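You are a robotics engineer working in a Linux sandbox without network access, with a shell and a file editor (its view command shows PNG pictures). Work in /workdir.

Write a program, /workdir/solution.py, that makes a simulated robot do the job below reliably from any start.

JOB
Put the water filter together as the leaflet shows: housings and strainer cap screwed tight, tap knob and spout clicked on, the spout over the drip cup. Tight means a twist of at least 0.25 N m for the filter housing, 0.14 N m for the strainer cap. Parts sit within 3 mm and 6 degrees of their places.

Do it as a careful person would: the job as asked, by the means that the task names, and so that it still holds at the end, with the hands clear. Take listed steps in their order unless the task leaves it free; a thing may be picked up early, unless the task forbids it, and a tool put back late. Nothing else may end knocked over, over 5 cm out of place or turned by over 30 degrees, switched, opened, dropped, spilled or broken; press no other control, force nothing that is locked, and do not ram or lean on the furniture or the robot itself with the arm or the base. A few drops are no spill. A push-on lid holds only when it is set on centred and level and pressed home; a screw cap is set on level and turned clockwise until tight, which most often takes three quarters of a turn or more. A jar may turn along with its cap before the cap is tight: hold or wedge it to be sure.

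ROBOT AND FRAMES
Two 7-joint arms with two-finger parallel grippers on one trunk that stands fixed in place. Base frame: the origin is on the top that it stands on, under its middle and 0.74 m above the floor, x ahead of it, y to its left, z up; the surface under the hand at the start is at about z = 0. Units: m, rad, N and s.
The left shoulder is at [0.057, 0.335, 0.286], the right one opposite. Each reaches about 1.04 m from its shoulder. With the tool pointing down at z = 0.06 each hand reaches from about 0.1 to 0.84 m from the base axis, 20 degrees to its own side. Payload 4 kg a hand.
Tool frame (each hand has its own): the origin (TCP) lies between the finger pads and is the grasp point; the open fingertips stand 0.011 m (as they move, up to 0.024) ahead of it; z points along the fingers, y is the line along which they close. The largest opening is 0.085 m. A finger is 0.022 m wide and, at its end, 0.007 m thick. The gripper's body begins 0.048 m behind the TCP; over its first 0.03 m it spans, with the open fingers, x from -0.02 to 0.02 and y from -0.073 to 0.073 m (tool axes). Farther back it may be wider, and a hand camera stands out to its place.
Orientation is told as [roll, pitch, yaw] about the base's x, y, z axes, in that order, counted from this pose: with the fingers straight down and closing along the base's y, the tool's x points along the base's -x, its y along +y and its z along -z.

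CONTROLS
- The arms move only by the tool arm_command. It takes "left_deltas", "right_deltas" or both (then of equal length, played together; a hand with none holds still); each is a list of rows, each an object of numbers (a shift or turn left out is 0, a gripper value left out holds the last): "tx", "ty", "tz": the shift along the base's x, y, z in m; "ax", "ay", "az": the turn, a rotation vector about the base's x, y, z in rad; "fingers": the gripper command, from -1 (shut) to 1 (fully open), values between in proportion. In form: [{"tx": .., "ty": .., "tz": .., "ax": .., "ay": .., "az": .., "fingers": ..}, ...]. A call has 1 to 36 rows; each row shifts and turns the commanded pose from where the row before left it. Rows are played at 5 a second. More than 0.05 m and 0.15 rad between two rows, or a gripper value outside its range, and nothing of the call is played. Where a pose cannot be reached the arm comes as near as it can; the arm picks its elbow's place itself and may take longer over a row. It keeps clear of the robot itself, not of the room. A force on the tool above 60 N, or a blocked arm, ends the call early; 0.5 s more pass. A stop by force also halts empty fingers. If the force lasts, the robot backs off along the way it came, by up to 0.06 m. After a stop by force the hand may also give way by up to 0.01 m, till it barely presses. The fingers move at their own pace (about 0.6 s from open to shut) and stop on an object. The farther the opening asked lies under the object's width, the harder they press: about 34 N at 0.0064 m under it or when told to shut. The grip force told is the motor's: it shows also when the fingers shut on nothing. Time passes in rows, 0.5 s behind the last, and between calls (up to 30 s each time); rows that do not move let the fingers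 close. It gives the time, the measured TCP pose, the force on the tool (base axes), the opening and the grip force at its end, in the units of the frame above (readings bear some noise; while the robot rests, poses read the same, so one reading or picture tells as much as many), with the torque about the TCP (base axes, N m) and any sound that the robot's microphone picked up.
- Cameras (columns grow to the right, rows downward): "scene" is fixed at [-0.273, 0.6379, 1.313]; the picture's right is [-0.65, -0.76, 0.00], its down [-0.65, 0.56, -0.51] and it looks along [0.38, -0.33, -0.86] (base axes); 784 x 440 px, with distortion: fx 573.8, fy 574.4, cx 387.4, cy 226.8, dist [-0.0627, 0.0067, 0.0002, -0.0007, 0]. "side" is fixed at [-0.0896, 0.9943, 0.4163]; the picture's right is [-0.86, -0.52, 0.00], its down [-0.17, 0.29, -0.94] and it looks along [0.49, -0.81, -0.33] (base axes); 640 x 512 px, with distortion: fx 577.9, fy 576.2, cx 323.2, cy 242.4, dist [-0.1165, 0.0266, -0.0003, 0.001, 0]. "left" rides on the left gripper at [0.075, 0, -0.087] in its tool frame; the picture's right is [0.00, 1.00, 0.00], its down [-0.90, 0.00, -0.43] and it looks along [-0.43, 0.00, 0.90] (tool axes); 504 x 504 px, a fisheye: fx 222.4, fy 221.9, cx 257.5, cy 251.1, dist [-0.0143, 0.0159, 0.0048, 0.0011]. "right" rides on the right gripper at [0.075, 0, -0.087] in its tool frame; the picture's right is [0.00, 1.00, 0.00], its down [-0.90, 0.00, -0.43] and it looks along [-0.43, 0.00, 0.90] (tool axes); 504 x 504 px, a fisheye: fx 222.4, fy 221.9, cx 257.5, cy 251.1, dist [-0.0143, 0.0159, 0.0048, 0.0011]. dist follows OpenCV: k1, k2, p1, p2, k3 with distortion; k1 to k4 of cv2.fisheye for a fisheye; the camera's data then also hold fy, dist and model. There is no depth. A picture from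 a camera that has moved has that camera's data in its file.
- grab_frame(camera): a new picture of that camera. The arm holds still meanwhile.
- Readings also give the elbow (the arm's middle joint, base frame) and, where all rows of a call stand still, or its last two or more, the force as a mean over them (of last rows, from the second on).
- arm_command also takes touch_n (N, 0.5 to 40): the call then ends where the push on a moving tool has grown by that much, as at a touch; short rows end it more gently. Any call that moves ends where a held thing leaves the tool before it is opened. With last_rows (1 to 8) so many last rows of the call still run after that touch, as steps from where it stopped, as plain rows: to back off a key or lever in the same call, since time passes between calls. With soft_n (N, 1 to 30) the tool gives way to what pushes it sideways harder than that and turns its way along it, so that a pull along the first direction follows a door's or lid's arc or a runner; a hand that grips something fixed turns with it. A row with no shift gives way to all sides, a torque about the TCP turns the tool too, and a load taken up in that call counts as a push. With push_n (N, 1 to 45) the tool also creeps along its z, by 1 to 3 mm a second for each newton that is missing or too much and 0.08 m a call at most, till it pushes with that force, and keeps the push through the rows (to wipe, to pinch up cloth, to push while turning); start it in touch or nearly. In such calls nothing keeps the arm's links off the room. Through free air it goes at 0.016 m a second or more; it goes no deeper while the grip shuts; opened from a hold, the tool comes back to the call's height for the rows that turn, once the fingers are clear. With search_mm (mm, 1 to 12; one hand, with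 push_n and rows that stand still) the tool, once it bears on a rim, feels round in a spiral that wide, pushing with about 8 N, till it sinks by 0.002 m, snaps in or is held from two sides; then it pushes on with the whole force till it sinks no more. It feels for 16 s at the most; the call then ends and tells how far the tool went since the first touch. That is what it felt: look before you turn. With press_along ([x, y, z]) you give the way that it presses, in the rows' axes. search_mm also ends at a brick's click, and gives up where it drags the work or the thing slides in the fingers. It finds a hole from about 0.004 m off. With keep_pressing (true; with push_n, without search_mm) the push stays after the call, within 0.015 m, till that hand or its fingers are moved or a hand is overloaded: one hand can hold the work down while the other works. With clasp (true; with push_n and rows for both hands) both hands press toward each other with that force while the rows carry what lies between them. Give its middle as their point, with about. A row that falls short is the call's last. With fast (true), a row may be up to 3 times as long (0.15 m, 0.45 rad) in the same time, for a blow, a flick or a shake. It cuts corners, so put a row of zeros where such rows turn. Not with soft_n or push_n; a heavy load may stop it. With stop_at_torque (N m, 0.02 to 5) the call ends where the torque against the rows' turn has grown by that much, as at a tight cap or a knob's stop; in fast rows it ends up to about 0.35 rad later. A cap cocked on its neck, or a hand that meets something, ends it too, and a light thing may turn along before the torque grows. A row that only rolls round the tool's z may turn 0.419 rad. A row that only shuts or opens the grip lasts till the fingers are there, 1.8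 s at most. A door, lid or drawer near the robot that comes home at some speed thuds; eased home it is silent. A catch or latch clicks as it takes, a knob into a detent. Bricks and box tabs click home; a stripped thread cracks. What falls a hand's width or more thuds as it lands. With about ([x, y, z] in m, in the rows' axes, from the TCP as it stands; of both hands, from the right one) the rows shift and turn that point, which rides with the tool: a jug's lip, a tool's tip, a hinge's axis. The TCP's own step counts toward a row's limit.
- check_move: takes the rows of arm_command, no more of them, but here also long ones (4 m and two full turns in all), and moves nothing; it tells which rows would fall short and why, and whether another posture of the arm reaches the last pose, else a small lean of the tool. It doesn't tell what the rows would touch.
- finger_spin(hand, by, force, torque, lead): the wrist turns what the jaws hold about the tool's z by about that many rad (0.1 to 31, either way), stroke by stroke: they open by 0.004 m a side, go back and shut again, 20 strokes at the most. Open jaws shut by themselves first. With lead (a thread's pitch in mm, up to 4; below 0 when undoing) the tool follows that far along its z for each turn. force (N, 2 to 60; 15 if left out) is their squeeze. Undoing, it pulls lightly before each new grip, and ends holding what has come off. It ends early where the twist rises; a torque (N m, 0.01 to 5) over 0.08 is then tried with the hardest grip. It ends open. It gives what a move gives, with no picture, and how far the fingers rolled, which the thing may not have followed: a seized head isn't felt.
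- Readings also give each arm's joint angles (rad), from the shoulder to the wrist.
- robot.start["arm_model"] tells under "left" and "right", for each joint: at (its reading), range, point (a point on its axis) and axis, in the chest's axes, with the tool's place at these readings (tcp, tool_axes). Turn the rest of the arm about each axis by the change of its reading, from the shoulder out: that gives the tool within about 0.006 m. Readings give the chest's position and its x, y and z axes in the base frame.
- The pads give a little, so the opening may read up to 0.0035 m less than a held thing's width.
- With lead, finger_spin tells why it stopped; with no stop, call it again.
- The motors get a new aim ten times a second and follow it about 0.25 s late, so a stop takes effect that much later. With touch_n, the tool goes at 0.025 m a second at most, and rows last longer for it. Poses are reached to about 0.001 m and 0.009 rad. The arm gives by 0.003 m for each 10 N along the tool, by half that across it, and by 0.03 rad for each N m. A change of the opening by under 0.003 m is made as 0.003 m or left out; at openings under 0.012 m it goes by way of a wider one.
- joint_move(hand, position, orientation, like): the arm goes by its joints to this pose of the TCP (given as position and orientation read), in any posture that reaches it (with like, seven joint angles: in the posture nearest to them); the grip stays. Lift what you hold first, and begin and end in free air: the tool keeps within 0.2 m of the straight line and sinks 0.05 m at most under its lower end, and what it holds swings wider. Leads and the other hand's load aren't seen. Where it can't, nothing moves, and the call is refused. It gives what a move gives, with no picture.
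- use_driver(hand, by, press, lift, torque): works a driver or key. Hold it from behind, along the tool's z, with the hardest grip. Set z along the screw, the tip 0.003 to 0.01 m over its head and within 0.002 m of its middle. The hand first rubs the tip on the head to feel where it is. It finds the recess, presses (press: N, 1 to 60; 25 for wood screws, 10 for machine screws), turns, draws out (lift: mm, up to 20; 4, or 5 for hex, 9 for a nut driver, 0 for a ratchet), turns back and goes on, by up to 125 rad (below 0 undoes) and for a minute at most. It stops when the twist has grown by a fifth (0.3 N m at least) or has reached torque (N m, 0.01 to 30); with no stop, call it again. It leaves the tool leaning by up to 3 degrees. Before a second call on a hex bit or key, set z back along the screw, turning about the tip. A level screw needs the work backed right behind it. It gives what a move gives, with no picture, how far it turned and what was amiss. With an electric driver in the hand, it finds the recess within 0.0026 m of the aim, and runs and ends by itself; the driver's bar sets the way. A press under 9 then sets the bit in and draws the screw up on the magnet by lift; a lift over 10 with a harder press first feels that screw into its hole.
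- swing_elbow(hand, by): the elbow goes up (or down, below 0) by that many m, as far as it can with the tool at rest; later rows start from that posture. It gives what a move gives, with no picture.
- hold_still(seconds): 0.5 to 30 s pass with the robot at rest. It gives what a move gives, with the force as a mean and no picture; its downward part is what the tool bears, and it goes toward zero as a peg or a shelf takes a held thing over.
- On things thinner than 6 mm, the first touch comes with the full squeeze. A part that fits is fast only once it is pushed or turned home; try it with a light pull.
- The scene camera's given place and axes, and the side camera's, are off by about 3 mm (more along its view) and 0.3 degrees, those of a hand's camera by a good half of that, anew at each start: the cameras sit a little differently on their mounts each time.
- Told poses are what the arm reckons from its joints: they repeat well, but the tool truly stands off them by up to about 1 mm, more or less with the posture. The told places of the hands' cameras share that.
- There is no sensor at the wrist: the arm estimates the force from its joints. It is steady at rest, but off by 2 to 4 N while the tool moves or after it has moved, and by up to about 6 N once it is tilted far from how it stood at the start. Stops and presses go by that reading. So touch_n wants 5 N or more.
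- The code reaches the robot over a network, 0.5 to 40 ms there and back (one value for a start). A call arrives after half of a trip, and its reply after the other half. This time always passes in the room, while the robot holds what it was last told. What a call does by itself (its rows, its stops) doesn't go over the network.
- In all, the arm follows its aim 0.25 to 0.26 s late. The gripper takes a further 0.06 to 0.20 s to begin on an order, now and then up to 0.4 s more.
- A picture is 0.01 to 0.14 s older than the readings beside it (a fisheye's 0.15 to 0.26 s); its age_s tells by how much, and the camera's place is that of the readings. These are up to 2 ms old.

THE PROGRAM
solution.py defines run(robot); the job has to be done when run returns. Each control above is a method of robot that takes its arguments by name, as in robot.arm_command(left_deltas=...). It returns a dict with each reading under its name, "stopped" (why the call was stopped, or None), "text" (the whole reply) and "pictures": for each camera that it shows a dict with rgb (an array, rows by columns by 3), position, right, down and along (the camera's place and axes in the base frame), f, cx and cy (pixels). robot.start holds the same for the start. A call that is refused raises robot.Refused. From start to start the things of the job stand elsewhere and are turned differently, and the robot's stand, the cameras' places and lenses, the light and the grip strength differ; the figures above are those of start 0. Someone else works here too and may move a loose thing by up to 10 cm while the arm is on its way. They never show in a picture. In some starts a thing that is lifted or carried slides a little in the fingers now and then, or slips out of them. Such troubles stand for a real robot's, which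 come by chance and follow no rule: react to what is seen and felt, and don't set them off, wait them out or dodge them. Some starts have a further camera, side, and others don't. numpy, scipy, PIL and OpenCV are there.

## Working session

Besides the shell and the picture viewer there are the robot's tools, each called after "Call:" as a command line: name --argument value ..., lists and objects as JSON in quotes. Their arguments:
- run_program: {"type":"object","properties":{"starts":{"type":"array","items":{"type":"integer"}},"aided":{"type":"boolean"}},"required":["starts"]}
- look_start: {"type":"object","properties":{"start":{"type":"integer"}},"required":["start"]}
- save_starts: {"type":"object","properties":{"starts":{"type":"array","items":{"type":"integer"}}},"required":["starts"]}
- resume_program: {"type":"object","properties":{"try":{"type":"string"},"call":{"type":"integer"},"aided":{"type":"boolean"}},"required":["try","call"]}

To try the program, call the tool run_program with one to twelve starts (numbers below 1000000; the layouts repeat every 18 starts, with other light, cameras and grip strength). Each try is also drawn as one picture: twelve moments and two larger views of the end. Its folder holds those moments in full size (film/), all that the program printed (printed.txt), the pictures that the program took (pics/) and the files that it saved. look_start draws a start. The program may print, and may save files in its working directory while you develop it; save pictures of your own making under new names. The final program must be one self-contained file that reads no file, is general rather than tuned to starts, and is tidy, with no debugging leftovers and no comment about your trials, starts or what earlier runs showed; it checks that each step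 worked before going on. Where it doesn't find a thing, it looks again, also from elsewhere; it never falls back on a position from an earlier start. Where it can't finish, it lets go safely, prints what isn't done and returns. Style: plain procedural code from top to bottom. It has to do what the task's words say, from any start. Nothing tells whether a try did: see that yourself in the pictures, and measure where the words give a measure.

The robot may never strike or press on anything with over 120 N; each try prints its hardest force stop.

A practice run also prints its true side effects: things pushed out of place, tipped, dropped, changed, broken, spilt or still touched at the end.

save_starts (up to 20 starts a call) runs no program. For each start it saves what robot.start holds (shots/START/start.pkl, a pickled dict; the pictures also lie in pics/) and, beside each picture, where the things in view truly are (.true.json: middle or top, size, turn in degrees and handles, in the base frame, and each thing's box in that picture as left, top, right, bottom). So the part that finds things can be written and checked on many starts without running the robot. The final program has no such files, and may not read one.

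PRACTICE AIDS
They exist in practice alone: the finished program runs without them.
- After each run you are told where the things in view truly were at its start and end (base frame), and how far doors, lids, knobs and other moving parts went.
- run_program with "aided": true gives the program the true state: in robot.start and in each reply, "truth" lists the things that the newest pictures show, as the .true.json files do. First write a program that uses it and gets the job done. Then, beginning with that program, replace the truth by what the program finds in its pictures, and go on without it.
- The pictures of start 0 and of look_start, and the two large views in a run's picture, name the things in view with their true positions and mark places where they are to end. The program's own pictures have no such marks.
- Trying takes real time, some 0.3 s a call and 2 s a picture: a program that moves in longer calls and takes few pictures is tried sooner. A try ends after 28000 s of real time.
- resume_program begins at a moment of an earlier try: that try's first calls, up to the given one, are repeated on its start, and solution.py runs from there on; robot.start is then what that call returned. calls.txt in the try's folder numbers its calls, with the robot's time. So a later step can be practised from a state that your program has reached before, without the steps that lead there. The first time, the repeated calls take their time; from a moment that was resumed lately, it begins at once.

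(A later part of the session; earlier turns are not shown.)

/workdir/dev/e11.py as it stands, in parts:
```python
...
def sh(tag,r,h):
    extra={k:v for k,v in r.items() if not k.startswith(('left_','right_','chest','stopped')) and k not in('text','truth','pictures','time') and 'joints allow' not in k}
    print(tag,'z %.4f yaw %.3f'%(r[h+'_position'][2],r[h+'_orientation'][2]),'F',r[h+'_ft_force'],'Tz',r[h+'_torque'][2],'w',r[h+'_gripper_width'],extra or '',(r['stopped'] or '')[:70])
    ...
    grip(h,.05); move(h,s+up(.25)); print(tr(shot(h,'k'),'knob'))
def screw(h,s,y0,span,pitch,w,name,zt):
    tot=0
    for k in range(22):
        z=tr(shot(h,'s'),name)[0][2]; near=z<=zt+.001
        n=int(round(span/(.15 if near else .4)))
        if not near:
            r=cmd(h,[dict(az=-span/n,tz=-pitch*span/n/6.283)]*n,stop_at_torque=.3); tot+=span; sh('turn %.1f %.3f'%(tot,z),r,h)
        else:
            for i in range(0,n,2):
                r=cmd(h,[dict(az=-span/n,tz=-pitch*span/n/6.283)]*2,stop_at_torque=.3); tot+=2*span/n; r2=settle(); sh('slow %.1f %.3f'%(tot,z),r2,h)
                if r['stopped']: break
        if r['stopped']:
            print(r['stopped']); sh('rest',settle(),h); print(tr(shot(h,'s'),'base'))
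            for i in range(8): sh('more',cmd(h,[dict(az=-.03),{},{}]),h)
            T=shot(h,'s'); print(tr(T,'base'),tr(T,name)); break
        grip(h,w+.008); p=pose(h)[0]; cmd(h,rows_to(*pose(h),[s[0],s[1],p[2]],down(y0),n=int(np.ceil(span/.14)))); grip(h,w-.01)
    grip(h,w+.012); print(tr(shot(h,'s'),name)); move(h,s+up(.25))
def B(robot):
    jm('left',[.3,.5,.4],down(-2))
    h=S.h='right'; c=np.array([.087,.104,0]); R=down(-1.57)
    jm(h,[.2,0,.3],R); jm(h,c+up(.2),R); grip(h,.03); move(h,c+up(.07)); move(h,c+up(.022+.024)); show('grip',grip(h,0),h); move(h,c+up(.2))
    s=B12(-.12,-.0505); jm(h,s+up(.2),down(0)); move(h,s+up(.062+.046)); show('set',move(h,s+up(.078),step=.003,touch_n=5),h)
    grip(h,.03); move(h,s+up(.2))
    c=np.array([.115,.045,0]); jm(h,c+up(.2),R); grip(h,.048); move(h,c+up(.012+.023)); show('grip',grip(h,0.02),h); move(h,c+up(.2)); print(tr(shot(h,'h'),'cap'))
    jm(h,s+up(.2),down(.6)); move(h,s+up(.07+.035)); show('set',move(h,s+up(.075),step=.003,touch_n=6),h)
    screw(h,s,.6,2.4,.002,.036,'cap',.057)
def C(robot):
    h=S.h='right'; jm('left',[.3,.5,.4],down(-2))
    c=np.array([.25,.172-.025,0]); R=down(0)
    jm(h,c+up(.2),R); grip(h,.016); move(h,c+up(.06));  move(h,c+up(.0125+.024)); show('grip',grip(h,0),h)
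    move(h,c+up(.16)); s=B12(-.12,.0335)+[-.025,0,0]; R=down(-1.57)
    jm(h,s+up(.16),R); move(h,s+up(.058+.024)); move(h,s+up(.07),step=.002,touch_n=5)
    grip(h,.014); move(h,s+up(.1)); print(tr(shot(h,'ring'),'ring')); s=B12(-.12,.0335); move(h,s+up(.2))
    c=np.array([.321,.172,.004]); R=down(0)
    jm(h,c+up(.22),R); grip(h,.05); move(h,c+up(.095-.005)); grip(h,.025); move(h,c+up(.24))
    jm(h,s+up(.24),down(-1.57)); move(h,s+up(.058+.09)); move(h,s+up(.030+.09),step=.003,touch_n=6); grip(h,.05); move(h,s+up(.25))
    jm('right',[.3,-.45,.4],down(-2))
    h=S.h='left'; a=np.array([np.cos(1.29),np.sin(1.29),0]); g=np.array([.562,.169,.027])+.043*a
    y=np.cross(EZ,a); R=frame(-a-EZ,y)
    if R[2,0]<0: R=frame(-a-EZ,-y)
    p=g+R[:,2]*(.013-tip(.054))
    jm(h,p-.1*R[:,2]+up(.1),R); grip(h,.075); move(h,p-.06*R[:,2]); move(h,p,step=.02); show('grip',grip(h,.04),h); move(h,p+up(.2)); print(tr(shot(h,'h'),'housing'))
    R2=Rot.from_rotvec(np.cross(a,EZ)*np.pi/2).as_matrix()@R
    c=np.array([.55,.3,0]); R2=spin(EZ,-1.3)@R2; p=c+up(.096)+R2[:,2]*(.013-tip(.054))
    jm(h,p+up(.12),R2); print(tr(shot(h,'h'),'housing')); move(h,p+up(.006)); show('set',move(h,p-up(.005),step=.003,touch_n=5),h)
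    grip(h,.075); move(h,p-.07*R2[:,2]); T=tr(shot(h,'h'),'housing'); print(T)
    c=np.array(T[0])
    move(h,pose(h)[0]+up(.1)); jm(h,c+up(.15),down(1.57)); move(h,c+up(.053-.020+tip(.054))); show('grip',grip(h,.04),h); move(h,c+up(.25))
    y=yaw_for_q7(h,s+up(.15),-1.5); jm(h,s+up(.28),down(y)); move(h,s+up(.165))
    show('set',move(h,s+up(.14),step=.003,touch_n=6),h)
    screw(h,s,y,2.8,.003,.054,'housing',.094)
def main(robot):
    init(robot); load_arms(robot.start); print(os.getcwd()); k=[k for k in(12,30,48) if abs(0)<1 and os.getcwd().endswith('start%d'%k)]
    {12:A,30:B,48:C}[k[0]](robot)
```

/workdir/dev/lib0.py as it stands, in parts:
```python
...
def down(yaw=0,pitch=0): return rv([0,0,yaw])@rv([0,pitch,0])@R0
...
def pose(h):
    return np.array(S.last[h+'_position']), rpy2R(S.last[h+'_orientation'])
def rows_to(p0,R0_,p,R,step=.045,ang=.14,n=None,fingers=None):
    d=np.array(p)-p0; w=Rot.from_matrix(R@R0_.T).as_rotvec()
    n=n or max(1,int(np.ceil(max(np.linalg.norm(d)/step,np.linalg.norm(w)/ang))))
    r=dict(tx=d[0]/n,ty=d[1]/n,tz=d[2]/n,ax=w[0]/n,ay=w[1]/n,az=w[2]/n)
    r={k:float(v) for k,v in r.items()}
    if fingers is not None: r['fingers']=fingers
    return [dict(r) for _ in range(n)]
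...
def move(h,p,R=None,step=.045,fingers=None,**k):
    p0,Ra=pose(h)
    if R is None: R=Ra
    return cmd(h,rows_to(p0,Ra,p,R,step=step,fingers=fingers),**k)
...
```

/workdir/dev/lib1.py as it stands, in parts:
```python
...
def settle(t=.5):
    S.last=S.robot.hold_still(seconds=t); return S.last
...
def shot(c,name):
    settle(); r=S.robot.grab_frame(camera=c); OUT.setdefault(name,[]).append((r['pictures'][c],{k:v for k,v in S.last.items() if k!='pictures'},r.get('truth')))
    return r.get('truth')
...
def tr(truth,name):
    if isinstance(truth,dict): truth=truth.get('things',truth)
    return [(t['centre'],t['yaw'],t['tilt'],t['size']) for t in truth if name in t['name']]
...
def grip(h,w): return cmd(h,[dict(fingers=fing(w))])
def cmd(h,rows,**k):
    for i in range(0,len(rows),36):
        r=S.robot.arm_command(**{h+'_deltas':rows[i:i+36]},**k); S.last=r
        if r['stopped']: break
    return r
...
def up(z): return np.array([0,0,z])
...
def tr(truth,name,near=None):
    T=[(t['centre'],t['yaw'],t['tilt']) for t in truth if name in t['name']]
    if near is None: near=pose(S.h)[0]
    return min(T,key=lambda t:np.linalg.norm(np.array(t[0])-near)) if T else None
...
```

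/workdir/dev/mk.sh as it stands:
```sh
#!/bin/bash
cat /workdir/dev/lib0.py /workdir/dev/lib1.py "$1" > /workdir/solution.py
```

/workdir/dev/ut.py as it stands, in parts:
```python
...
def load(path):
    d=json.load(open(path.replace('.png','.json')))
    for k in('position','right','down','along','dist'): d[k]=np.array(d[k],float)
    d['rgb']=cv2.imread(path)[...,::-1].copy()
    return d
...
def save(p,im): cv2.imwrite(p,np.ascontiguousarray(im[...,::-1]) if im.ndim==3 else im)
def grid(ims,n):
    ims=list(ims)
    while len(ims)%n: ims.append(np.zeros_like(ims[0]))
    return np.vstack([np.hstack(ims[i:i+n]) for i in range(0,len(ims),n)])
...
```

Call:
run_program --starts '[12,30,48]' --aided true

```text
start 12: the program ran to its end; ended at 84 s after 68 calls; force stops 0; side effects: none; picture: runs/015_start12/film.png
truly, at the start (base frame, m): water filter base middle [0.342, -0.14, 0.029], turned -90.0 degrees; sealing ring middle [0.25, 0.26, 0.015], turned -90.0 degrees; sediment cartridge middle [0.321, 0.172, 0.052], turned -88.0 degrees; sealing ring middle [0.25, 0.172, 0.015], turned -90.0 degrees; carbon cartridge middle [0.457, -0.299, 0.048], turned -178.0 degrees; sealing ring middle [0.214, -0.469, 0.015], turned -80.0 degrees; mineral cartridge middle [0.426, 0.112, 0.052], turned -31.0 degrees; mesh strainer middle [0.087, 0.104, 0.016], turned 129.0 degrees; drip cup middle [0.404, -0.435, 0.016], turned 22.0 degrees; filter housing middle [0.562, 0.169, 0.027], turned 74.0 degrees; filter housing middle [0.166, -0.057, 0.027], turned 143.0 degrees; filter housing middle [0.173, -0.298, 0.027], turned 81.0 degrees; strainer cap middle [0.115, 0.045, 0.015], turned -132.0 degrees; spout middle [0.385, -0.555, 0.071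], turned -80.0 degrees; tap knob middle [0.353, -0.514, 0.015], turned 115.0 degrees; water filter leaflet middle [0.592, -0.14, 0.133], turned -90.0 degrees
truly, at the end (base frame, m): water filter base middle [0.342, -0.14, 0.029], turned -90.0 degrees; sealing ring middle [0.25, 0.26, 0.015], turned -90.0 degrees; sediment cartridge middle [0.321, 0.172, 0.052], turned -88.0 degrees; sealing ring middle [0.25, 0.172, 0.015], turned -90.0 degrees; carbon cartridge middle [0.457, -0.299, 0.048], turned -178.0 degrees; sealing ring middle [0.214, -0.469, 0.015], turned -80.0 degrees; mineral cartridge middle [0.426, 0.112, 0.052], turned -31.0 degrees; mesh strainer middle [0.087, 0.104, 0.016], turned 129.0 degrees; drip cup middle [0.404, -0.436, 0.016], turned 22.0 degrees; filter housing middle [0.562, 0.169, 0.027], turned 74.0 degrees; filter housing middle [0.166, -0.057, 0.027], turned 143.0 degrees; filter housing middle [0.173, -0.298, 0.027], turned 81.0 degrees; strainer cap middle [0.115, 0.045, 0.015], turned -132.0 degrees; spout middle [0.347, -0.27, 0.104], turned -90.0 degrees; tap knob middle [0.292, -0.18, 0.05], turned -145.0 degrees; water filter leaflet middle [0.592, -0.14, 0.133], turned -90.0 degrees
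/workdir/runs/015_start12
grip p [0.4171, -0.5494, 0.1194] o [-0.003, 0.035, -2.969] F [1.7, -1.4, 0.2] Tz 0.03 w 0.0101 35.5  
([0.385, -0.555, 0.202], -80.0, 2)
set p [0.3806, -0.2698, 0.1525] o [0.002, 0.0, -3.14] F [0.5, -0.7, 1.8] Tz 0.11 w 0.0101 35.9  stopped in row 11 (right hand): the force on the tool changed by as much as was asked; the commanded pose now 
([0.346, -0.27, 0.106], -90.0, 0)
push z 0.1523 yaw -3.140 F [0.1, -0.6, 10.4] Tz 0.07 w 0.0101  
([0.347, -0.27, 0.105], -90.0, 0)
push z 0.1515 yaw -3.140 F [-2.4, -0.7, 19.8] Tz 0.03 w 0.0101 {'heard': 'snap'} 
([0.347, -0.27, 0.104], -90.0, 0)
push z 0.1515 yaw -3.140 F [-4.6, -1.4, 29.7] Tz 0.02 w 0.0101  
([0.347, -0.27, 0.104], -90.0, 0)
pull z 0.1515 yaw -3.142 F [0.6, -1.1, 0.8] Tz 0.05 w 0.0101  stopped in row 2 (right hand): the force on the tool changed by as muc
([0.347, -0.27, 0.104], -90.0, 0)
([0.346, -0.27, 0.104], -90.0, 0)
grip p [0.3531, -0.5142, 0.0323] o [-0.002, 0.004, -1.77] F [1.2, -2.4, 0.5] Tz 0.08 w 0.0317 35.6  
([0.352, -0.515, 0.233], 115.0, 0)
set p [0.2914, -0.1796, 0.0684] o [0.002, 0.0, 0.002] F [-0.2, -1.9, 0.6] Tz 0.02 w 0.0317 35.5  stopped in row 7 (right hand): the force on the tool changed by as much as was asked; the commanded pose now l
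([0.292, -0.18, 0.051], -144.0, 0)
push z 0.0682 yaw 0.000 F [-1.6, -2.9, 11.5] Tz 0.02 w 0.0317  
([0.292, -0.18, 0.051], -144.0, 0)
push z 0.0671 yaw 0.004 F [-5.3, -2.8, 20.9] Tz 0.07 w 0.0317 {'heard': 'snap'} 
([0.292, -0.18, 0.05], -144.0, 0)
push z 0.0654 yaw 0.002 F [-3.9, -2.9, 29.3] Tz 0.06 w 0.0313  
([0.292, -0.18, 0.05], -145.0, 0)
pull z 0.0654 yaw 0.002 F [0.5, -0.6, 1.0] Tz 0.02 w 0.0313  stopped in row 3 (right hand): the force on the tool changed by as muc
([0.292, -0.18, 0.05], -145.0, 0)
([0.292, -0.18, 0.05], -145.0, 0)

start 30: the program ran to its end; ended at 134 s after 73 calls; force stops 0; side effects: none; picture: runs/015_start30/film.png
truly, at the start (base frame, m): water filter base middle [0.342, -0.14, 0.029], turned -90.0 degrees; sealing ring middle [0.25, 0.26, 0.015], turned -90.0 degrees; sediment cartridge middle [0.321, 0.172, 0.052], turned -88.0 degrees; sealing ring middle [0.25, 0.172, 0.015], turned -90.0 degrees; carbon cartridge middle [0.457, -0.299, 0.048], turned -178.0 degrees; sealing ring middle [0.214, -0.469, 0.015], turned -80.0 degrees; mineral cartridge middle [0.426, 0.112, 0.052], turned -31.0 degrees; mesh strainer middle [0.087, 0.104, 0.016], turned 129.0 degrees; drip cup middle [0.404, -0.435, 0.016], turned 22.0 degrees; filter housing middle [0.562, 0.169, 0.027], turned 74.0 degrees; filter housing middle [0.166, -0.057, 0.027], turned 143.0 degrees; filter housing middle [0.173, -0.298, 0.027], turned 81.0 degrees; strainer cap middle [0.115, 0.045, 0.015], turned -132.0 degrees; spout middle [0.385, -0.555, 0.071], turned -80.0 degrees; tap knob middle [0.353, -0.514, 0.015], turned 115.0 degrees; water filter leaflet middle [0.592, -0.14, 0.133], turned -90.0 degrees
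truly, at the end (base frame, m): water filter base middle [0.341, -0.14, 0.029], turned -90.0 degrees; sealing ring middle [0.25, 0.26, 0.015], turned -90.0 degrees; sediment cartridge middle [0.321, 0.172, 0.052], turned -88.0 degrees; sealing ring middle [0.25, 0.172, 0.015], turned -90.0 degrees; carbon cartridge middle [0.457, -0.299, 0.048], turned -178.0 degrees; sealing ring middle [0.214, -0.469, 0.015], turned -80.0 degrees; mineral cartridge middle [0.426, 0.112, 0.052], turned -31.0 degrees; mesh strainer middle [0.29, -0.02, 0.052], turned -142.0 degrees; drip cup middle [0.404, -0.435, 0.016], turned 22.0 degrees; filter housing middle [0.562, 0.169, 0.027], turned 74.0 degrees; filter housing middle [0.166, -0.057, 0.027], turned 143.0 degrees; filter housing middle [0.173, -0.298, 0.027], turned 81.0 degrees; strainer cap middle [0.291, -0.02, 0.06], turned -87.0 degrees; spout middle [0.385, -0.555, 0.071], turned -80.0 degrees; tap knob middle [0.353, -0.514, 0.015], turned 115.0 degrees; cartridge tray middle [0.342, 0.19, 0.006], turned -90.0 degrees
/workdir/runs/015_start30
grip p [0.0868, 0.1036, 0.0463] o [-0.002, 0.002, -1.569] F [-0.3, -0.7, -0.1] Tz 0.21 w 0.0168 29.9  
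set p [0.2917, -0.0199, 0.0824] o [0.0, 0.002, 0.0] F [0.1, -1.3, 1.6] Tz 0.17 w 0.0168 30.0  stopped in row 10 (right hand): the force on the tool changed by as much as was asked; the commanded pose now 
grip p [0.1157, 0.045, 0.0346] o [-0.002, -0.004, -1.565] F [0.4, -2.0, -0.3] Tz 0.13 w 0.0356 30.3  
([0.115, 0.045, 0.181], -133.0, 0)
set p [0.292, -0.0201, 0.0838] o [0.002, 0.0, 0.597] F [0.5, -1.3, 1.8] Tz -0.01 w 0.0356 30.1  stopped in row 10 (right hand): the force on the tool changed by as much as was asked; the commanded pose now 
turn 2.4 0.064 z 0.0832 yaw -1.794 F [-0.1, -1.0, 0.9] Tz -0.08 w 0.0356  
turn 4.8 0.064 z 0.0828 yaw -1.801 F [-2.0, -2.2, 0.6] Tz 0.16 w 0.0361  
turn 7.2 0.063 z 0.0828 yaw -1.807 F [-2.1, -2.8, 3.6] Tz 0.19 w 0.0356  
turn 9.6 0.062 z 0.0819 yaw -1.789 F [-1.6, -2.3, -0.6] Tz 0.07 w 0.0356  
turn 12.0 0.061 z 0.0810 yaw -1.805 F [0.4, -6.4, 0.4] Tz 0.15 w 0.0356  
turn 14.4 0.061 z 0.0805 yaw -1.053 F [0.7, -0.7, -0.4] Tz 0.22 w 0.0353  stopped in row 5 (right hand): the torque grew by the amount asked; th
stopped in row 5 (right hand): the torque grew by the amount asked; the commanded pose is now the measured one
rest z 0.0805 yaw -1.051 F [0.8, -0.3, -0.4] Tz 0.23 w 0.0353  
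([0.341, -0.14, 0.029], -90.0, 0)
more z 0.0805 yaw -1.082 F [0.5, -0.9, -0.3] Tz 0.17 w 0.0353  
more z 0.0805 yaw -1.107 F [1.3, -0.8, -0.3] Tz 0.21 w 0.0353  
more z 0.0805 yaw -1.138 F [0.7, 0.2, -0.3] Tz 0.17 w 0.0353  
more z 0.0805 yaw -1.166 F [1.4, -0.1, 0.4] Tz 0.11 w 0.0353  
more z 0.0805 yaw -1.197 F [0.0, 0.5, 1.6] Tz 0.2 w 0.0353  
more z 0.0805 yaw -1.225 F [-0.3, 1.9, 0.9] Tz 0.14 w 0.0353  
more z 0.0805 yaw -1.256 F [-0.7, 0.2, 0.7] Tz 0.32 w 0.0353  
more z 0.0804 yaw -1.288 F [0.7, 0.2, 1.1] Tz 0.26 w 0.0353  
([0.341, -0.14, 0.029], -90.0, 0) ([0.291, -0.02, 0.06], -87.0, 0)
([0.291, -0.02, 0.06], -87.0, 0)

start 48: the program ran to its end; ended at 725 s after 608 calls; force stops 0; side effects: none; picture: runs/015_start48/film.png
truly, at the start (base frame, m): water filter base middle [0.342, -0.14, 0.029], turned -90.0 degrees; sealing ring middle [0.25, 0.26, 0.015], turned -90.0 degrees; sediment cartridge middle [0.321, 0.172, 0.052], turned -88.0 degrees; sealing ring middle [0.25, 0.172, 0.015], turned -90.0 degrees; carbon cartridge middle [0.457, -0.299, 0.048], turned -178.0 degrees; sealing ring middle [0.214, -0.469, 0.015], turned -80.0 degrees; mineral cartridge middle [0.426, 0.112, 0.052], turned -31.0 degrees; mesh strainer middle [0.087, 0.104, 0.016], turned 129.0 degrees; drip cup middle [0.404, -0.435, 0.016], turned 22.0 degrees; filter housing middle [0.562, 0.169, 0.027], turned 74.0 degrees; filter housing middle [0.166, -0.057, 0.027], turned 143.0 degrees; filter housing middle [0.173, -0.298, 0.027], turned 81.0 degrees; strainer cap middle [0.115, 0.045, 0.015], turned -132.0 degrees; spout middle [0.385, -0.554, 0.071], turned -80.0 degrees; tap knob middle [0.354, -0.514, 0.015], turned 115.0 degrees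; water filter leaflet middle [0.592, -0.14, 0.133], turned -90.0 degrees
truly, at the end (base frame, m): water filter base middle [0.342, -0.14, 0.029], turned -90.0 degrees; sealing ring middle [0.25, 0.26, 0.015], turned -90.0 degrees; sediment cartridge middle [0.376, -0.02, 0.084], turned -178.0 degrees; sealing ring middle [0.377, -0.02, 0.039], turned -179.0 degrees; carbon cartridge middle [0.457, -0.299, 0.048], turned -178.0 degrees; sealing ring middle [0.214, -0.469, 0.015], turned -80.0 degrees; mineral cartridge middle [0.426, 0.112, 0.052], turned -31.0 degrees; mesh strainer middle [0.087, 0.104, 0.016], turned 129.0 degrees; drip cup middle [0.404, -0.435, 0.016], turned 22.0 degrees; filter housing middle [0.557, 0.248, 0.053], turned 178.0 degrees; filter housing middle [0.166, -0.057, 0.027], turned 143.0 degrees; filter housing middle [0.173, -0.298, 0.027], turned 81.0 degrees; strainer cap middle [0.115, 0.045, 0.015], turned -132.0 degrees; spout middle [0.385, -0.554, 0.071], turned -80.0 degrees; tap knob middle [0.354, -0.514, 0.015], turned 115.0 degrees; water filter leaflet middle [0.592, -0.14, 0.133], turned -90.0 degrees
 0.0435  
slow 55.4 0.027 z 0.1023 yaw 1.482 F [-0.4, -2.3, 0.7] Tz -0.16 w 0.0435  
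slow 55.7 0.027 z 0.1022 yaw 1.187 F [-1.1, 0.1, -0.2] Tz -0.1 w 0.0435  
slow 56.0 0.027 z 0.1014 yaw 0.890 F [3.7, -0.3, 1.0] Tz -0.02 w 0.0435  
slow 56.3 0.027 z 0.1021 yaw -2.737 F [0.3, -0.7, 0.8] Tz 0.0 w 0.0435  
slow 56.6 0.027 z 0.1019 yaw -3.032 F [0.2, -0.6, 1.1] Tz -0.06 w 0.0435  
slow 56.9 0.027 z 0.1013 yaw 2.955 F [0.7, 0.5, -1.2] Tz -0.09 w 0.0435  
slow 57.2 0.027 z 0.1009 yaw 2.665 F [1.5, -0.9, -1.1] Tz -0.06 w 0.0435  
slow 57.5 0.027 z 0.1013 yaw 2.368 F [2.0, -0.8, -0.7] Tz -0.05 w 0.0435  
slow 57.8 0.027 z 0.1011 yaw 2.072 F [1.2, -1.2, -0.1] Tz -0.05 w 0.0435  
slow 58.1 0.027 z 0.1008 yaw 1.779 F [1.0, -1.6, -1.8] Tz -0.08 w 0.0435  
slow 58.4 0.027 z 0.1007 yaw 1.480 F [0.1, -0.4, -1.9] Tz -0.05 w 0.0435  
slow 58.7 0.027 z 0.1000 yaw 1.190 F [1.0, -1.7, -0.1] Tz -0.2 w 0.0435  
slow 58.9 0.027 z 0.0998 yaw 0.895 F [0.9, 0.1, 1.1] Tz -0.11 w 0.0435  
slow 59.2 0.027 z 0.0999 yaw -2.737 F [0.5, -1.9, -0.1] Tz -0.08 w 0.0435  
slow 59.5 0.027 z 0.0994 yaw -3.030 F [1.8, -0.8, -0.5] Tz -0.07 w 0.0435  
slow 59.8 0.027 z 0.0993 yaw 2.957 F [3.7, -1.4, -0.6] Tz -0.09 w 0.0435  
slow 60.1 0.027 z 0.0989 yaw 2.663 F [2.3, -2.3, 0.5] Tz -0.02 w 0.0435  
slow 60.4 0.027 z 0.0988 yaw 2.370 F [1.9, 1.0, -0.2] Tz -0.1 w 0.0435  
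slow 60.7 0.027 z 0.0992 yaw 2.073 F [1.0, -1.8, 0.9] Tz -0.12 w 0.0435  
slow 61.0 0.027 z 0.0986 yaw 1.780 F [2.4, -1.3, 0.3] Tz -0.08 w 0.0435  
slow 61.3 0.027 z 0.0985 yaw 1.482 F [0.4, -1.4, 1.2] Tz -0.11 w 0.0435  
slow 61.6 0.027 z 0.0983 yaw 1.194 F [-0.2, -1.5, 0.5] Tz 0.01 w 0.0435  
slow 61.9 0.027 z 0.0981 yaw 0.895 F [1.2, -1.0, 0.3] Tz -0.02 w 0.0435  
slow 62.2 0.027 z 0.0981 yaw -2.738 F [1.4, -1.6, 0.2] Tz 0.02 w 0.0435  
slow 62.5 0.027 z 0.0974 yaw -3.032 F [1.2, -0.3, 1.1] Tz -0.01 w 0.0435  
slow 62.8 0.027 z 0.0977 yaw 2.957 F [3.5, -0.2, -0.3] Tz -0.03 w 0.0435  
slow 63.1 0.027 z 0.0968 yaw 2.663 F [1.7, -0.3, 0.9] Tz -0.01 w 0.0435  
slow 63.4 0.027 z 0.0969 yaw 2.366 F [1.6, -0.5, -0.1] Tz -0.01 w 0.0435  
slow 63.7 0.027 z 0.0969 yaw 2.073 F [1.7, -0.7, -1.2] Tz 0.16 w 0.0435  
slow 64.0 0.027 z 0.0970 yaw 1.775 F [0.1, -1.8, 0.4] Tz -0.02 w 0.0435  
slow 64.3 0.027 z 0.0957 yaw 1.484 F [1.3, -0.8, -0.6] Tz -0.07 w 0.0435  
slow 64.5 0.027 z 0.0964 yaw 1.187 F [0.5, -0.2, 0.7] Tz -0.07 w 0.0435  
slow 64.8 0.027 z 0.0959 yaw 0.897 F [2.4, 0.7, 1.3] Tz -0.04 w 0.0435  
([0.166, -0.057, 0.027], 143.0, 90)
```

```bash
cd /workdir; head -14 runs/015_start48/printed.txt | cut -c1-200; python3 - <<'E'
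import sys,pickle; sys.path.insert(0,'/workdir/dev')
from ut import *
o=pickle.load(open('/workdir/runs/015_start48/e.pkl','rb'))
for a in o['h']: print([(t['centre'],t['yaw'],t['tilt']) for t in a[2] if 'housing' in t['name']], a[1]['left_gripper_width'])
o2=pickle.load(open('/workdir/runs/015_start12/e.pkl','rb'))
ims=[cv2.resize(a[0]['rgb'][120:420,107:407],(450,450),interpolation=cv2.INTER_CUBIC) for a in o['h']+o2['sp'][:5]]
save('dev/a.png',grid(ims,4))
E
```

```text
/workdir/runs/015_start48
grip p [0.251, 0.1474, 0.0362] o [0.0, 0.0, 0.0] F [0.2, -1.4, -0.1] Tz -0.06 w 0.0071 41.3  
([0.377, -0.02, 0.039], -179.0, 0)
grip p [0.5748, 0.2148, 0.0318] o [0.003, 0.789, 1.293] F [0.9, 0.8, 1.8] Tz -0.13 w 0.054 40.2  
([0.562, 0.17, 0.227], -67.0, 90)
split 3
([0.551, 0.3, 0.174], 179.0, 0)
set p [0.5454, 0.3002, 0.1002] o [0.002, -0.785, -0.012] F [-0.4, -0.9, 3.9] Tz 0.02 w 0.054 40.8  stopped in row 4 (left hand): the force on the tool changed by as much as was asked; the commanded po
([0.552, 0.3, 0.053], 179.0, 0)
split 2
grip p [0.5518, 0.2998, 0.1061] o [0.004, 0.0, 1.567] F [0.4, 1.1, 0.1] Tz 0.01 w 0.0396 0.1  
set p [0.3757, -0.0198, 0.1401] o [0.0, 0.003, -2.445] F [1.5, -0.1, 2.0] Tz -0.04 w 0.0396 0.0  
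slow 0.3 0.027 z 0.1403 yaw -2.737 F [2.1, -0.2, 1.5] Tz -0.05 w 0.0396  
slow 0.6 0.027 z 0.1391 yaw -3.035 F [0.4, 0.8, 1.9] Tz 0.01 w 0.0396  
[([0.562, 0.17, 0.227], -67.0, 90), ([0.166, -0.057, 0.027], 143.0, 90), ([0.173, -0.298, 0.027], 81.0, 90)] 0.054
[([0.551, 0.3, 0.174], 179.0, 0), ([0.166, -0.057, 0.027], 143.0, 90), ([0.173, -0.298, 0.027], 81.0, 90)] 0.054
[([0.552, 0.3, 0.053], 179.0, 0), ([0.166, -0.057, 0.027], 143.0, 90), ([0.173, -0.298, 0.027], 81.0, 90)] 0.0748
```

View /workdir/dev/a.png

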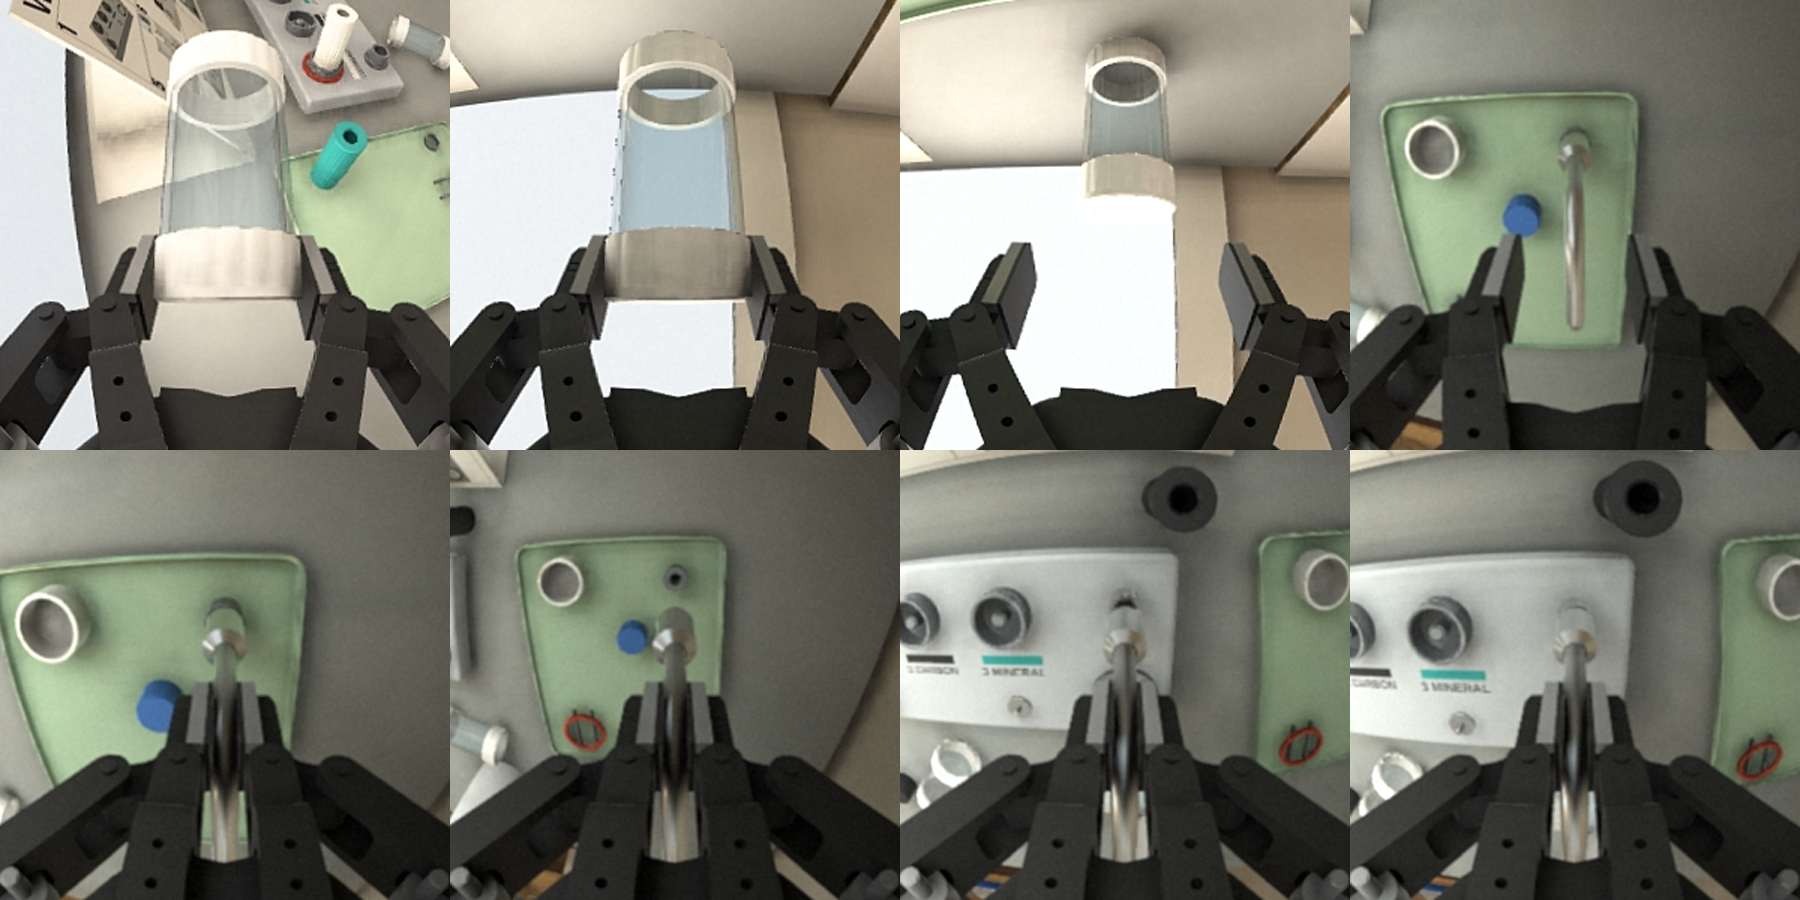

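```bash
cd /workdir
python3 - <<'E'
s=open('/workdir/dev/e11.py').read()
a=s.index('def screw'); b=s.index('def B(')
s=s[:a]+'''def screw(h,s,y0,span,pitch,w,name,zt):
    tot=0; done=False
    for k in range(16):
        T=tr(shot(h,'s'),name); z=T[0][2]; near=z<=zt; print(T)
        n=int(round(span/(.1 if near else .4)))
        if not near:
            r=cmd(h,[dict(az=-span/n,tz=-pitch*span/n/6.283)]*n,stop_at_torque=.7); tot+=span; sh('turn %.1f'%(tot),r,h)
        else:
            L=[]
            for i in range(0,n,2):
                r=cmd(h,[dict(az=-span/n,tz=-pitch*span/n/6.283)]*2,stop_at_torque=.7); tot+=2*span/n; L.append(r[h+'_torque'][2])
                if r['stopped'] or abs(r[h+'_torque'][2])>.45 or 'heard' in r: break
            print('slow %.1f'%tot,L)
        if r['stopped'] or abs(r[h+'_torque'][2])>.45 or 'heard' in r:
            sh('rest',settle(),h); T=shot(h,'s'); print(tr(T,'base'),tr(T,name))
            for i in range(14):
                sh('more',cmd(h,[dict(az=-.03),{},{}]),h)
                if i%4==1: T=shot(h,'s'); print(tr(T,'base'),tr(T,name))
            break
        grip(h,w+.008); p=pose(h)[0]; cmd(h,rows_to(*pose(h),[s[0],s[1],p[2]],down(y0),n=int(np.ceil(span/.14)))); grip(h,w-.01)
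    grip(h,w+.012); print(tr(shot(h,'s'),name)); move(h,s+up(.25))
'''+s[b:]
s=s.replace("'cap',.057","'cap',.060").replace("'housing',.094","'housing',.096").replace('{12:A,30:B,48:C}','{12:C,30:B}')
open('/workdir/dev/e12.py','w').write(s)
E
dev/mk.sh dev/e12.py
```

```text
(no output)
```

Call:
run_program --starts '[12,30]' --aided true

```text
start 12: the program ran to its end; ended at 232 s after 143 calls; force stops 0; side effects: none; picture: runs/016_start12/film.png
truly, at the start (base frame, m): water filter base middle [0.342, -0.14, 0.029], turned -90.0 degrees; sealing ring middle [0.25, 0.26, 0.015], turned -90.0 degrees; sediment cartridge middle [0.321, 0.172, 0.052], turned -88.0 degrees; sealing ring middle [0.25, 0.172, 0.015], turned -90.0 degrees; carbon cartridge middle [0.457, -0.299, 0.048], turned -178.0 degrees; sealing ring middle [0.214, -0.469, 0.015], turned -80.0 degrees; mineral cartridge middle [0.426, 0.112, 0.052], turned -31.0 degrees; mesh strainer middle [0.087, 0.104, 0.016], turned 129.0 degrees; drip cup middle [0.404, -0.435, 0.016], turned 22.0 degrees; filter housing middle [0.562, 0.169, 0.027], turned 74.0 degrees; filter housing middle [0.166, -0.057, 0.027], turned 143.0 degrees; filter housing middle [0.173, -0.298, 0.027], turned 81.0 degrees; strainer cap middle [0.115, 0.045, 0.015], turned -132.0 degrees; spout middle [0.385, -0.555, 0.071], turned -80.0 degrees; tap knob middle [0.353, -0.514, 0.015], turned 115.0 degrees; water filter leaflet middle [0.592, -0.14, 0.133], turned -90.0 degrees
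truly, at the end (base frame, m): water filter base middle [0.337, -0.141, 0.029], turned -88.0 degrees; sealing ring middle [0.25, 0.26, 0.015], turned -90.0 degrees; sediment cartridge middle [0.367, -0.02, 0.084], turned -176.0 degrees; sealing ring middle [0.368, -0.019, 0.038], turned -178.0 degrees; carbon cartridge middle [0.457, -0.299, 0.048], turned -178.0 degrees; sealing ring middle [0.214, -0.469, 0.015], turned -80.0 degrees; mineral cartridge middle [0.426, 0.112, 0.052], turned -31.0 degrees; mesh strainer middle [0.087, 0.104, 0.016], turned 129.0 degrees; drip cup middle [0.404, -0.435, 0.016], turned 22.0 degrees; filter housing middle [0.367, -0.02, 0.094], turned -61.0 degrees; filter housing middle [0.166, -0.057, 0.027], turned 143.0 degrees; filter housing middle [0.173, -0.298, 0.027], turned 81.0 degrees; strainer cap middle [0.115, 0.045, 0.015], turned -132.0 degrees; spout middle [0.385, -0.555, 0.071], turned -80.0 degrees; tap knob middle [0.353, -0.514, 0.015], turned 115.0 degrees; water filter leaflet middle [0.592, -0.14, 0.133], turned -90.0 degrees
much as was asked; the commanded pose now li
([0.55, 0.299, 0.053], 179.0, 0)
split 2
grip p [0.5502, 0.2995, 0.1065] o [0.0, -0.004, 1.569] F [-0.9, 0.8, 0.6] Tz -0.06 w 0.054 35.6  
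set p [0.377, -0.0197, 0.1565] o [0.002, 0.004, -2.442] F [1.5, 1.5, 0.8] Tz 0.06 w 0.054 36.2  stopped in row 5 (left hand): the force on the tool changed by as much as was asked; the commanded pose now li
([0.376, -0.02, 0.103], -51.0, 0)
turn 2.8 z 0.1548 yaw 1.042 F [2.1, -1.6, -0.1] Tz -0.05 w 0.054  
([0.376, -0.02, 0.102], 148.0, 0)
turn 5.6 z 0.1536 yaw 1.037 F [1.9, 1.2, 0.1] Tz -0.04 w 0.0536  
([0.376, -0.02, 0.1], -12.0, 0)
turn 8.4 z 0.1525 yaw 1.038 F [2.9, 4.7, 0.9] Tz -0.02 w 0.0536  
([0.376, -0.02, 0.099], -173.0, 0)
turn 11.2 z 0.1513 yaw 1.045 F [5.5, 2.4, 2.2] Tz 0.05 w 0.054  
([0.376, -0.02, 0.098], 27.0, 0)
turn 14.0 z 0.1499 yaw 1.046 F [7.5, 11.2, 3.8] Tz 0.0 w 0.0529  
([0.374, -0.02, 0.097], -77.0, 0)
turn 16.8 z 0.1482 yaw 1.045 F [6.9, 11.3, 3.3] Tz -0.03 w 0.054  
([0.371, -0.026, 0.095], 123.0, 0)
slow 19.6 [0.07, -0.01, 0.0, 0.08, 0.1, 0.15, 0.02, -0.04, -0.07, 0.04, -0.1, 0.0, -0.09, 0.01]
([0.371, -0.026, 0.094], -25.0, 0)
slow 20.2 [0.02, 0.09, 0.86]
rest z 0.1483 yaw -3.025 F [4.4, -8.2, 1.5] Tz 0.47 w 0.0536  
([0.337, -0.144, 0.029], -89.0, 0) ([0.369, -0.023, 0.094], -59.0, 0)
more z 0.1483 yaw -3.049 F [4.2, -6.2, 1.7] Tz 0.8 w 0.0536  
more z 0.1483 yaw -3.077 F [4.2, -6.2, 1.5] Tz 0.84 w 0.054  
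([0.337, -0.144, 0.029], -89.0, 0) ([0.369, -0.023, 0.094], -60.0, 0)
more z 0.1483 yaw -3.107 F [4.6, -5.4, 1.1] Tz 0.78 w 0.054  
more z 0.1484 yaw -3.136 F [3.7, -9.2, 0.5] Tz 0.74 w 0.054  
more z 0.1485 yaw 3.114 F [4.9, -8.9, 0.3] Tz 0.64 w 0.054  
more z 0.1485 yaw 3.084 F [5.2, -7.0, 0.2] Tz 0.48 w 0.054  
([0.337, -0.143, 0.029], -89.0, 0) ([0.369, -0.023, 0.094], -60.0, 0)
more z 0.1486 yaw 3.048 F [3.4, -7.5, 0.7] Tz 0.38 w 0.0536  
more z 0.1488 yaw 3.014 F [4.3, -8.2, 0.3] Tz 0.58 w 0.0536  
more z 0.1486 yaw 2.993 F [3.5, -9.5, -0.9] Tz 0.63 w 0.0533  
more z 0.1486 yaw 2.964 F [5.1, -7.7, -0.8] Tz 0.42 w 0.0533  
([0.337, -0.143, 0.029], -89.0, 0) ([0.368, -0.022, 0.094], -61.0, 0)
more z 0.1486 yaw 2.932 F [4.3, -8.2, 0.2] Tz 0.73 w 0.0536  
more z 0.1486 yaw 2.907 F [3.0, -10.3, 0.4] Tz 0.84 w 0.0536  
more z 0.1486 yaw 2.885 F [4.7, -8.1, 0.8] Tz 1.28 w 0.0536  
more z 0.1487 yaw 2.854 F [6.9, -9.6, 0.3] Tz 0.97 w 0.0536  
([0.337, -0.141, 0.029], -88.0, 0) ([0.367, -0.02, 0.094], -61.0, 0)
([0.367, -0.02, 0.094], -61.0, 0)

start 30: the program ran to its end; ended at 186 s after 127 calls; force stops 0; side effects: none; picture: runs/016_start30/film.png
truly, at the start (base frame, m): water filter base middle [0.342, -0.14, 0.029], turned -90.0 degrees; sealing ring middle [0.25, 0.26, 0.015], turned -90.0 degrees; sediment cartridge middle [0.321, 0.172, 0.052], turned -88.0 degrees; sealing ring middle [0.25, 0.172, 0.015], turned -90.0 degrees; carbon cartridge middle [0.457, -0.299, 0.048], turned -178.0 degrees; sealing ring middle [0.214, -0.469, 0.015], turned -80.0 degrees; mineral cartridge middle [0.426, 0.112, 0.052], turned -31.0 degrees; mesh strainer middle [0.087, 0.104, 0.016], turned 129.0 degrees; drip cup middle [0.404,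 -0.435, 0.016], turned 22.0 degrees; filter housing middle [0.562, 0.169, 0.027], turned 74.0 degrees; filter housing middle [0.166, -0.057, 0.027], turned 143.0 degrees; filter housing middle [0.173, -0.298, 0.027], turned 81.0 degrees; strainer cap middle [0.115, 0.045, 0.015], turned -132.0 degrees; spout middle [0.385, -0.555, 0.071], turned -80.0 degrees; tap knob middle [0.353, -0.514, 0.015], turned 115.0 degrees; water filter leaflet middle [0.592, -0.14, 0.133], turned -90.0 degrees
truly, at the end (base frame, m): water filter base middle [0.341, -0.14, 0.029], turned -90.0 degrees; sealing ring middle [0.25, 0.26, 0.015], turned -90.0 degrees; sediment cartridge middle [0.321, 0.172, 0.052], turned -88.0 degrees; sealing ring middle [0.25, 0.172, 0.015], turned -90.0 degrees; carbon cartridge middle [0.457, -0.299, 0.048], turned -178.0 degrees; sealing ring middle [0.214, -0.469, 0.015], turned -80.0 degrees; mineral cartridge middle [0.426, 0.112, 0.052], turned -31.0 degrees; mesh strainer middle [0.29, -0.021, 0.052], turned -142.0 degrees; drip cup middle [0.404, -0.435, 0.016], turned 22.0 degrees; filter housing middle [0.562, 0.169, 0.027], turned 74.0 degrees; filter housing middle [0.166, -0.057, 0.027], turned 143.0 degrees; filter housing middle [0.173, -0.298, 0.027], turned 81.0 degrees; strainer cap middle [0.291, -0.02, 0.058], turned -8.0 degrees; spout middle [0.385, -0.555, 0.071], turned -80.0 degrees; tap knob middle [0.353, -0.514, 0.015], turned 115.0 degrees; cartridge tray middle [0.342, 0.19, 0.006], turned -90.0 degrees
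-0.3, 2.3] Tz 0.04 w 0.0356 29.9  
([0.115, 0.046, 0.179], -132.0, 0)
set p [0.2924, -0.0196, 0.0846] o [0.0, 0.0, 0.597] F [0.1, 0.3, 1.4] Tz 0.08 w 0.0356 30.1  stopped in row 10 (right hand): the force on the tool changed by as much as was asked; the commanded pose now 
([0.292, -0.02, 0.064], -8.0, 0)
turn 2.4 z 0.0838 yaw -1.803 F [-0.2, -4.9, 0.0] Tz 0.01 w 0.0356  
([0.291, -0.02, 0.064], -146.0, 0)
turn 4.8 z 0.0833 yaw -1.798 F [-0.9, -5.6, 0.2] Tz 0.16 w 0.0361  
([0.291, -0.02, 0.063], 76.0, 0)
turn 7.2 z 0.0827 yaw -1.798 F [-2.1, -5.2, 0.9] Tz 0.05 w 0.0356  
([0.291, -0.02, 0.062], -62.0, 0)
turn 9.6 z 0.0823 yaw -1.794 F [-2.1, -3.5, 0.6] Tz 0.14 w 0.0356  
([0.291, -0.02, 0.061], 159.0, 0)
turn 12.0 z 0.0814 yaw -1.810 F [-1.5, -5.2, 1.4] Tz 0.13 w 0.0356  
([0.291, -0.02, 0.061], 22.0, 0)
turn 14.4 z 0.0807 yaw -1.801 F [0.1, -4.9, 0.7] Tz 0.01 w 0.0353  
([0.291, -0.02, 0.06], -117.0, 0)
slow 16.8 [0.26, 0.11, -0.09, 0.23, 0.11, 0.21, 0.19, 0.02, 0.15, 0.14, 0.05, 0.16]
([0.291, -0.02, 0.059], 106.0, 0)
slow 19.2 [-0.08, 0.2, 0.15, -0.05, 0.09, 0.08, 0.07, 0.1, 0.23, 0.18, 0.32, 0.35]
([0.291, -0.02, 0.058], -8.0, 0)
slow 19.8 [0.45, 0.37, 0.53]
rest z 0.0810 yaw 0.013 F [-2.3, -0.8, 1.1] Tz 0.47 w 0.0356  
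([0.341, -0.14, 0.029], -90.0, 0) ([0.291, -0.02, 0.058], -8.0, 0)
more z 0.0810 yaw -0.014 F [-2.2, -1.7, 0.4] Tz 0.53 w 0.0356  
more z 0.0809 yaw -0.049 F [2.2, -1.4, -0.3] Tz 0.63 w 0.0356  
([0.341, -0.14, 0.029], -90.0, 0) ([0.291, -0.02, 0.058], -8.0, 0)
more z 0.0809 yaw -0.075 F [0.5, -1.2, 1.6] Tz 0.42 w 0.0361  
more z 0.0809 yaw -0.108 F [0.5, -0.6, 0.9] Tz 0.48 w 0.0361  
more z 0.0809 yaw -0.138 F [-0.4, -1.1, 0.0] Tz 0.39 w 0.0361  
more z 0.0809 yaw -0.169 F [0.8, -0.8, 0.4] Tz 0.38 w 0.0361  
([0.341, -0.14, 0.029], -90.0, 0) ([0.291, -0.02, 0.058], -8.0, 0)
more z 0.0809 yaw -0.200 F [0.7, -0.7, 0.3] Tz 0.35 w 0.0361  
more z 0.0809 yaw -0.230 F [-0.9, -1.8, 0.5] Tz 0.36 w 0.0356  
more z 0.0809 yaw -0.260 F [1.7, -3.9, -0.2] Tz 0.47 w 0.0356  
more z 0.0808 yaw -0.295 F [0.2, -2.9, 0.8] Tz 0.43 w 0.0356  
([0.341, -0.14, 0.029], -90.0, 0) ([0.291, -0.02, 0.058], -8.0, 0)
more z 0.0809 yaw -0.327 F [0.2, -3.7, 1.7] Tz 0.36 w 0.0353  
more z 0.0809 yaw -0.352 F [1.7, -3.4, 2.1] Tz 0.43 w 0.0353  
more z 0.0809 yaw -0.380 F [-0.4, -4.3, 1.1] Tz 0.6 w 0.0353  
more z 0.0809 yaw -0.405 F [0.3, -4.0, 0.9] Tz 0.67 w 0.0353  
([0.341, -0.14, 0.029], -90.0, 0) ([0.291, -0.02, 0.058], -8.0, 0)
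([0.291, -0.02, 0.058], -8.0, 0)
```

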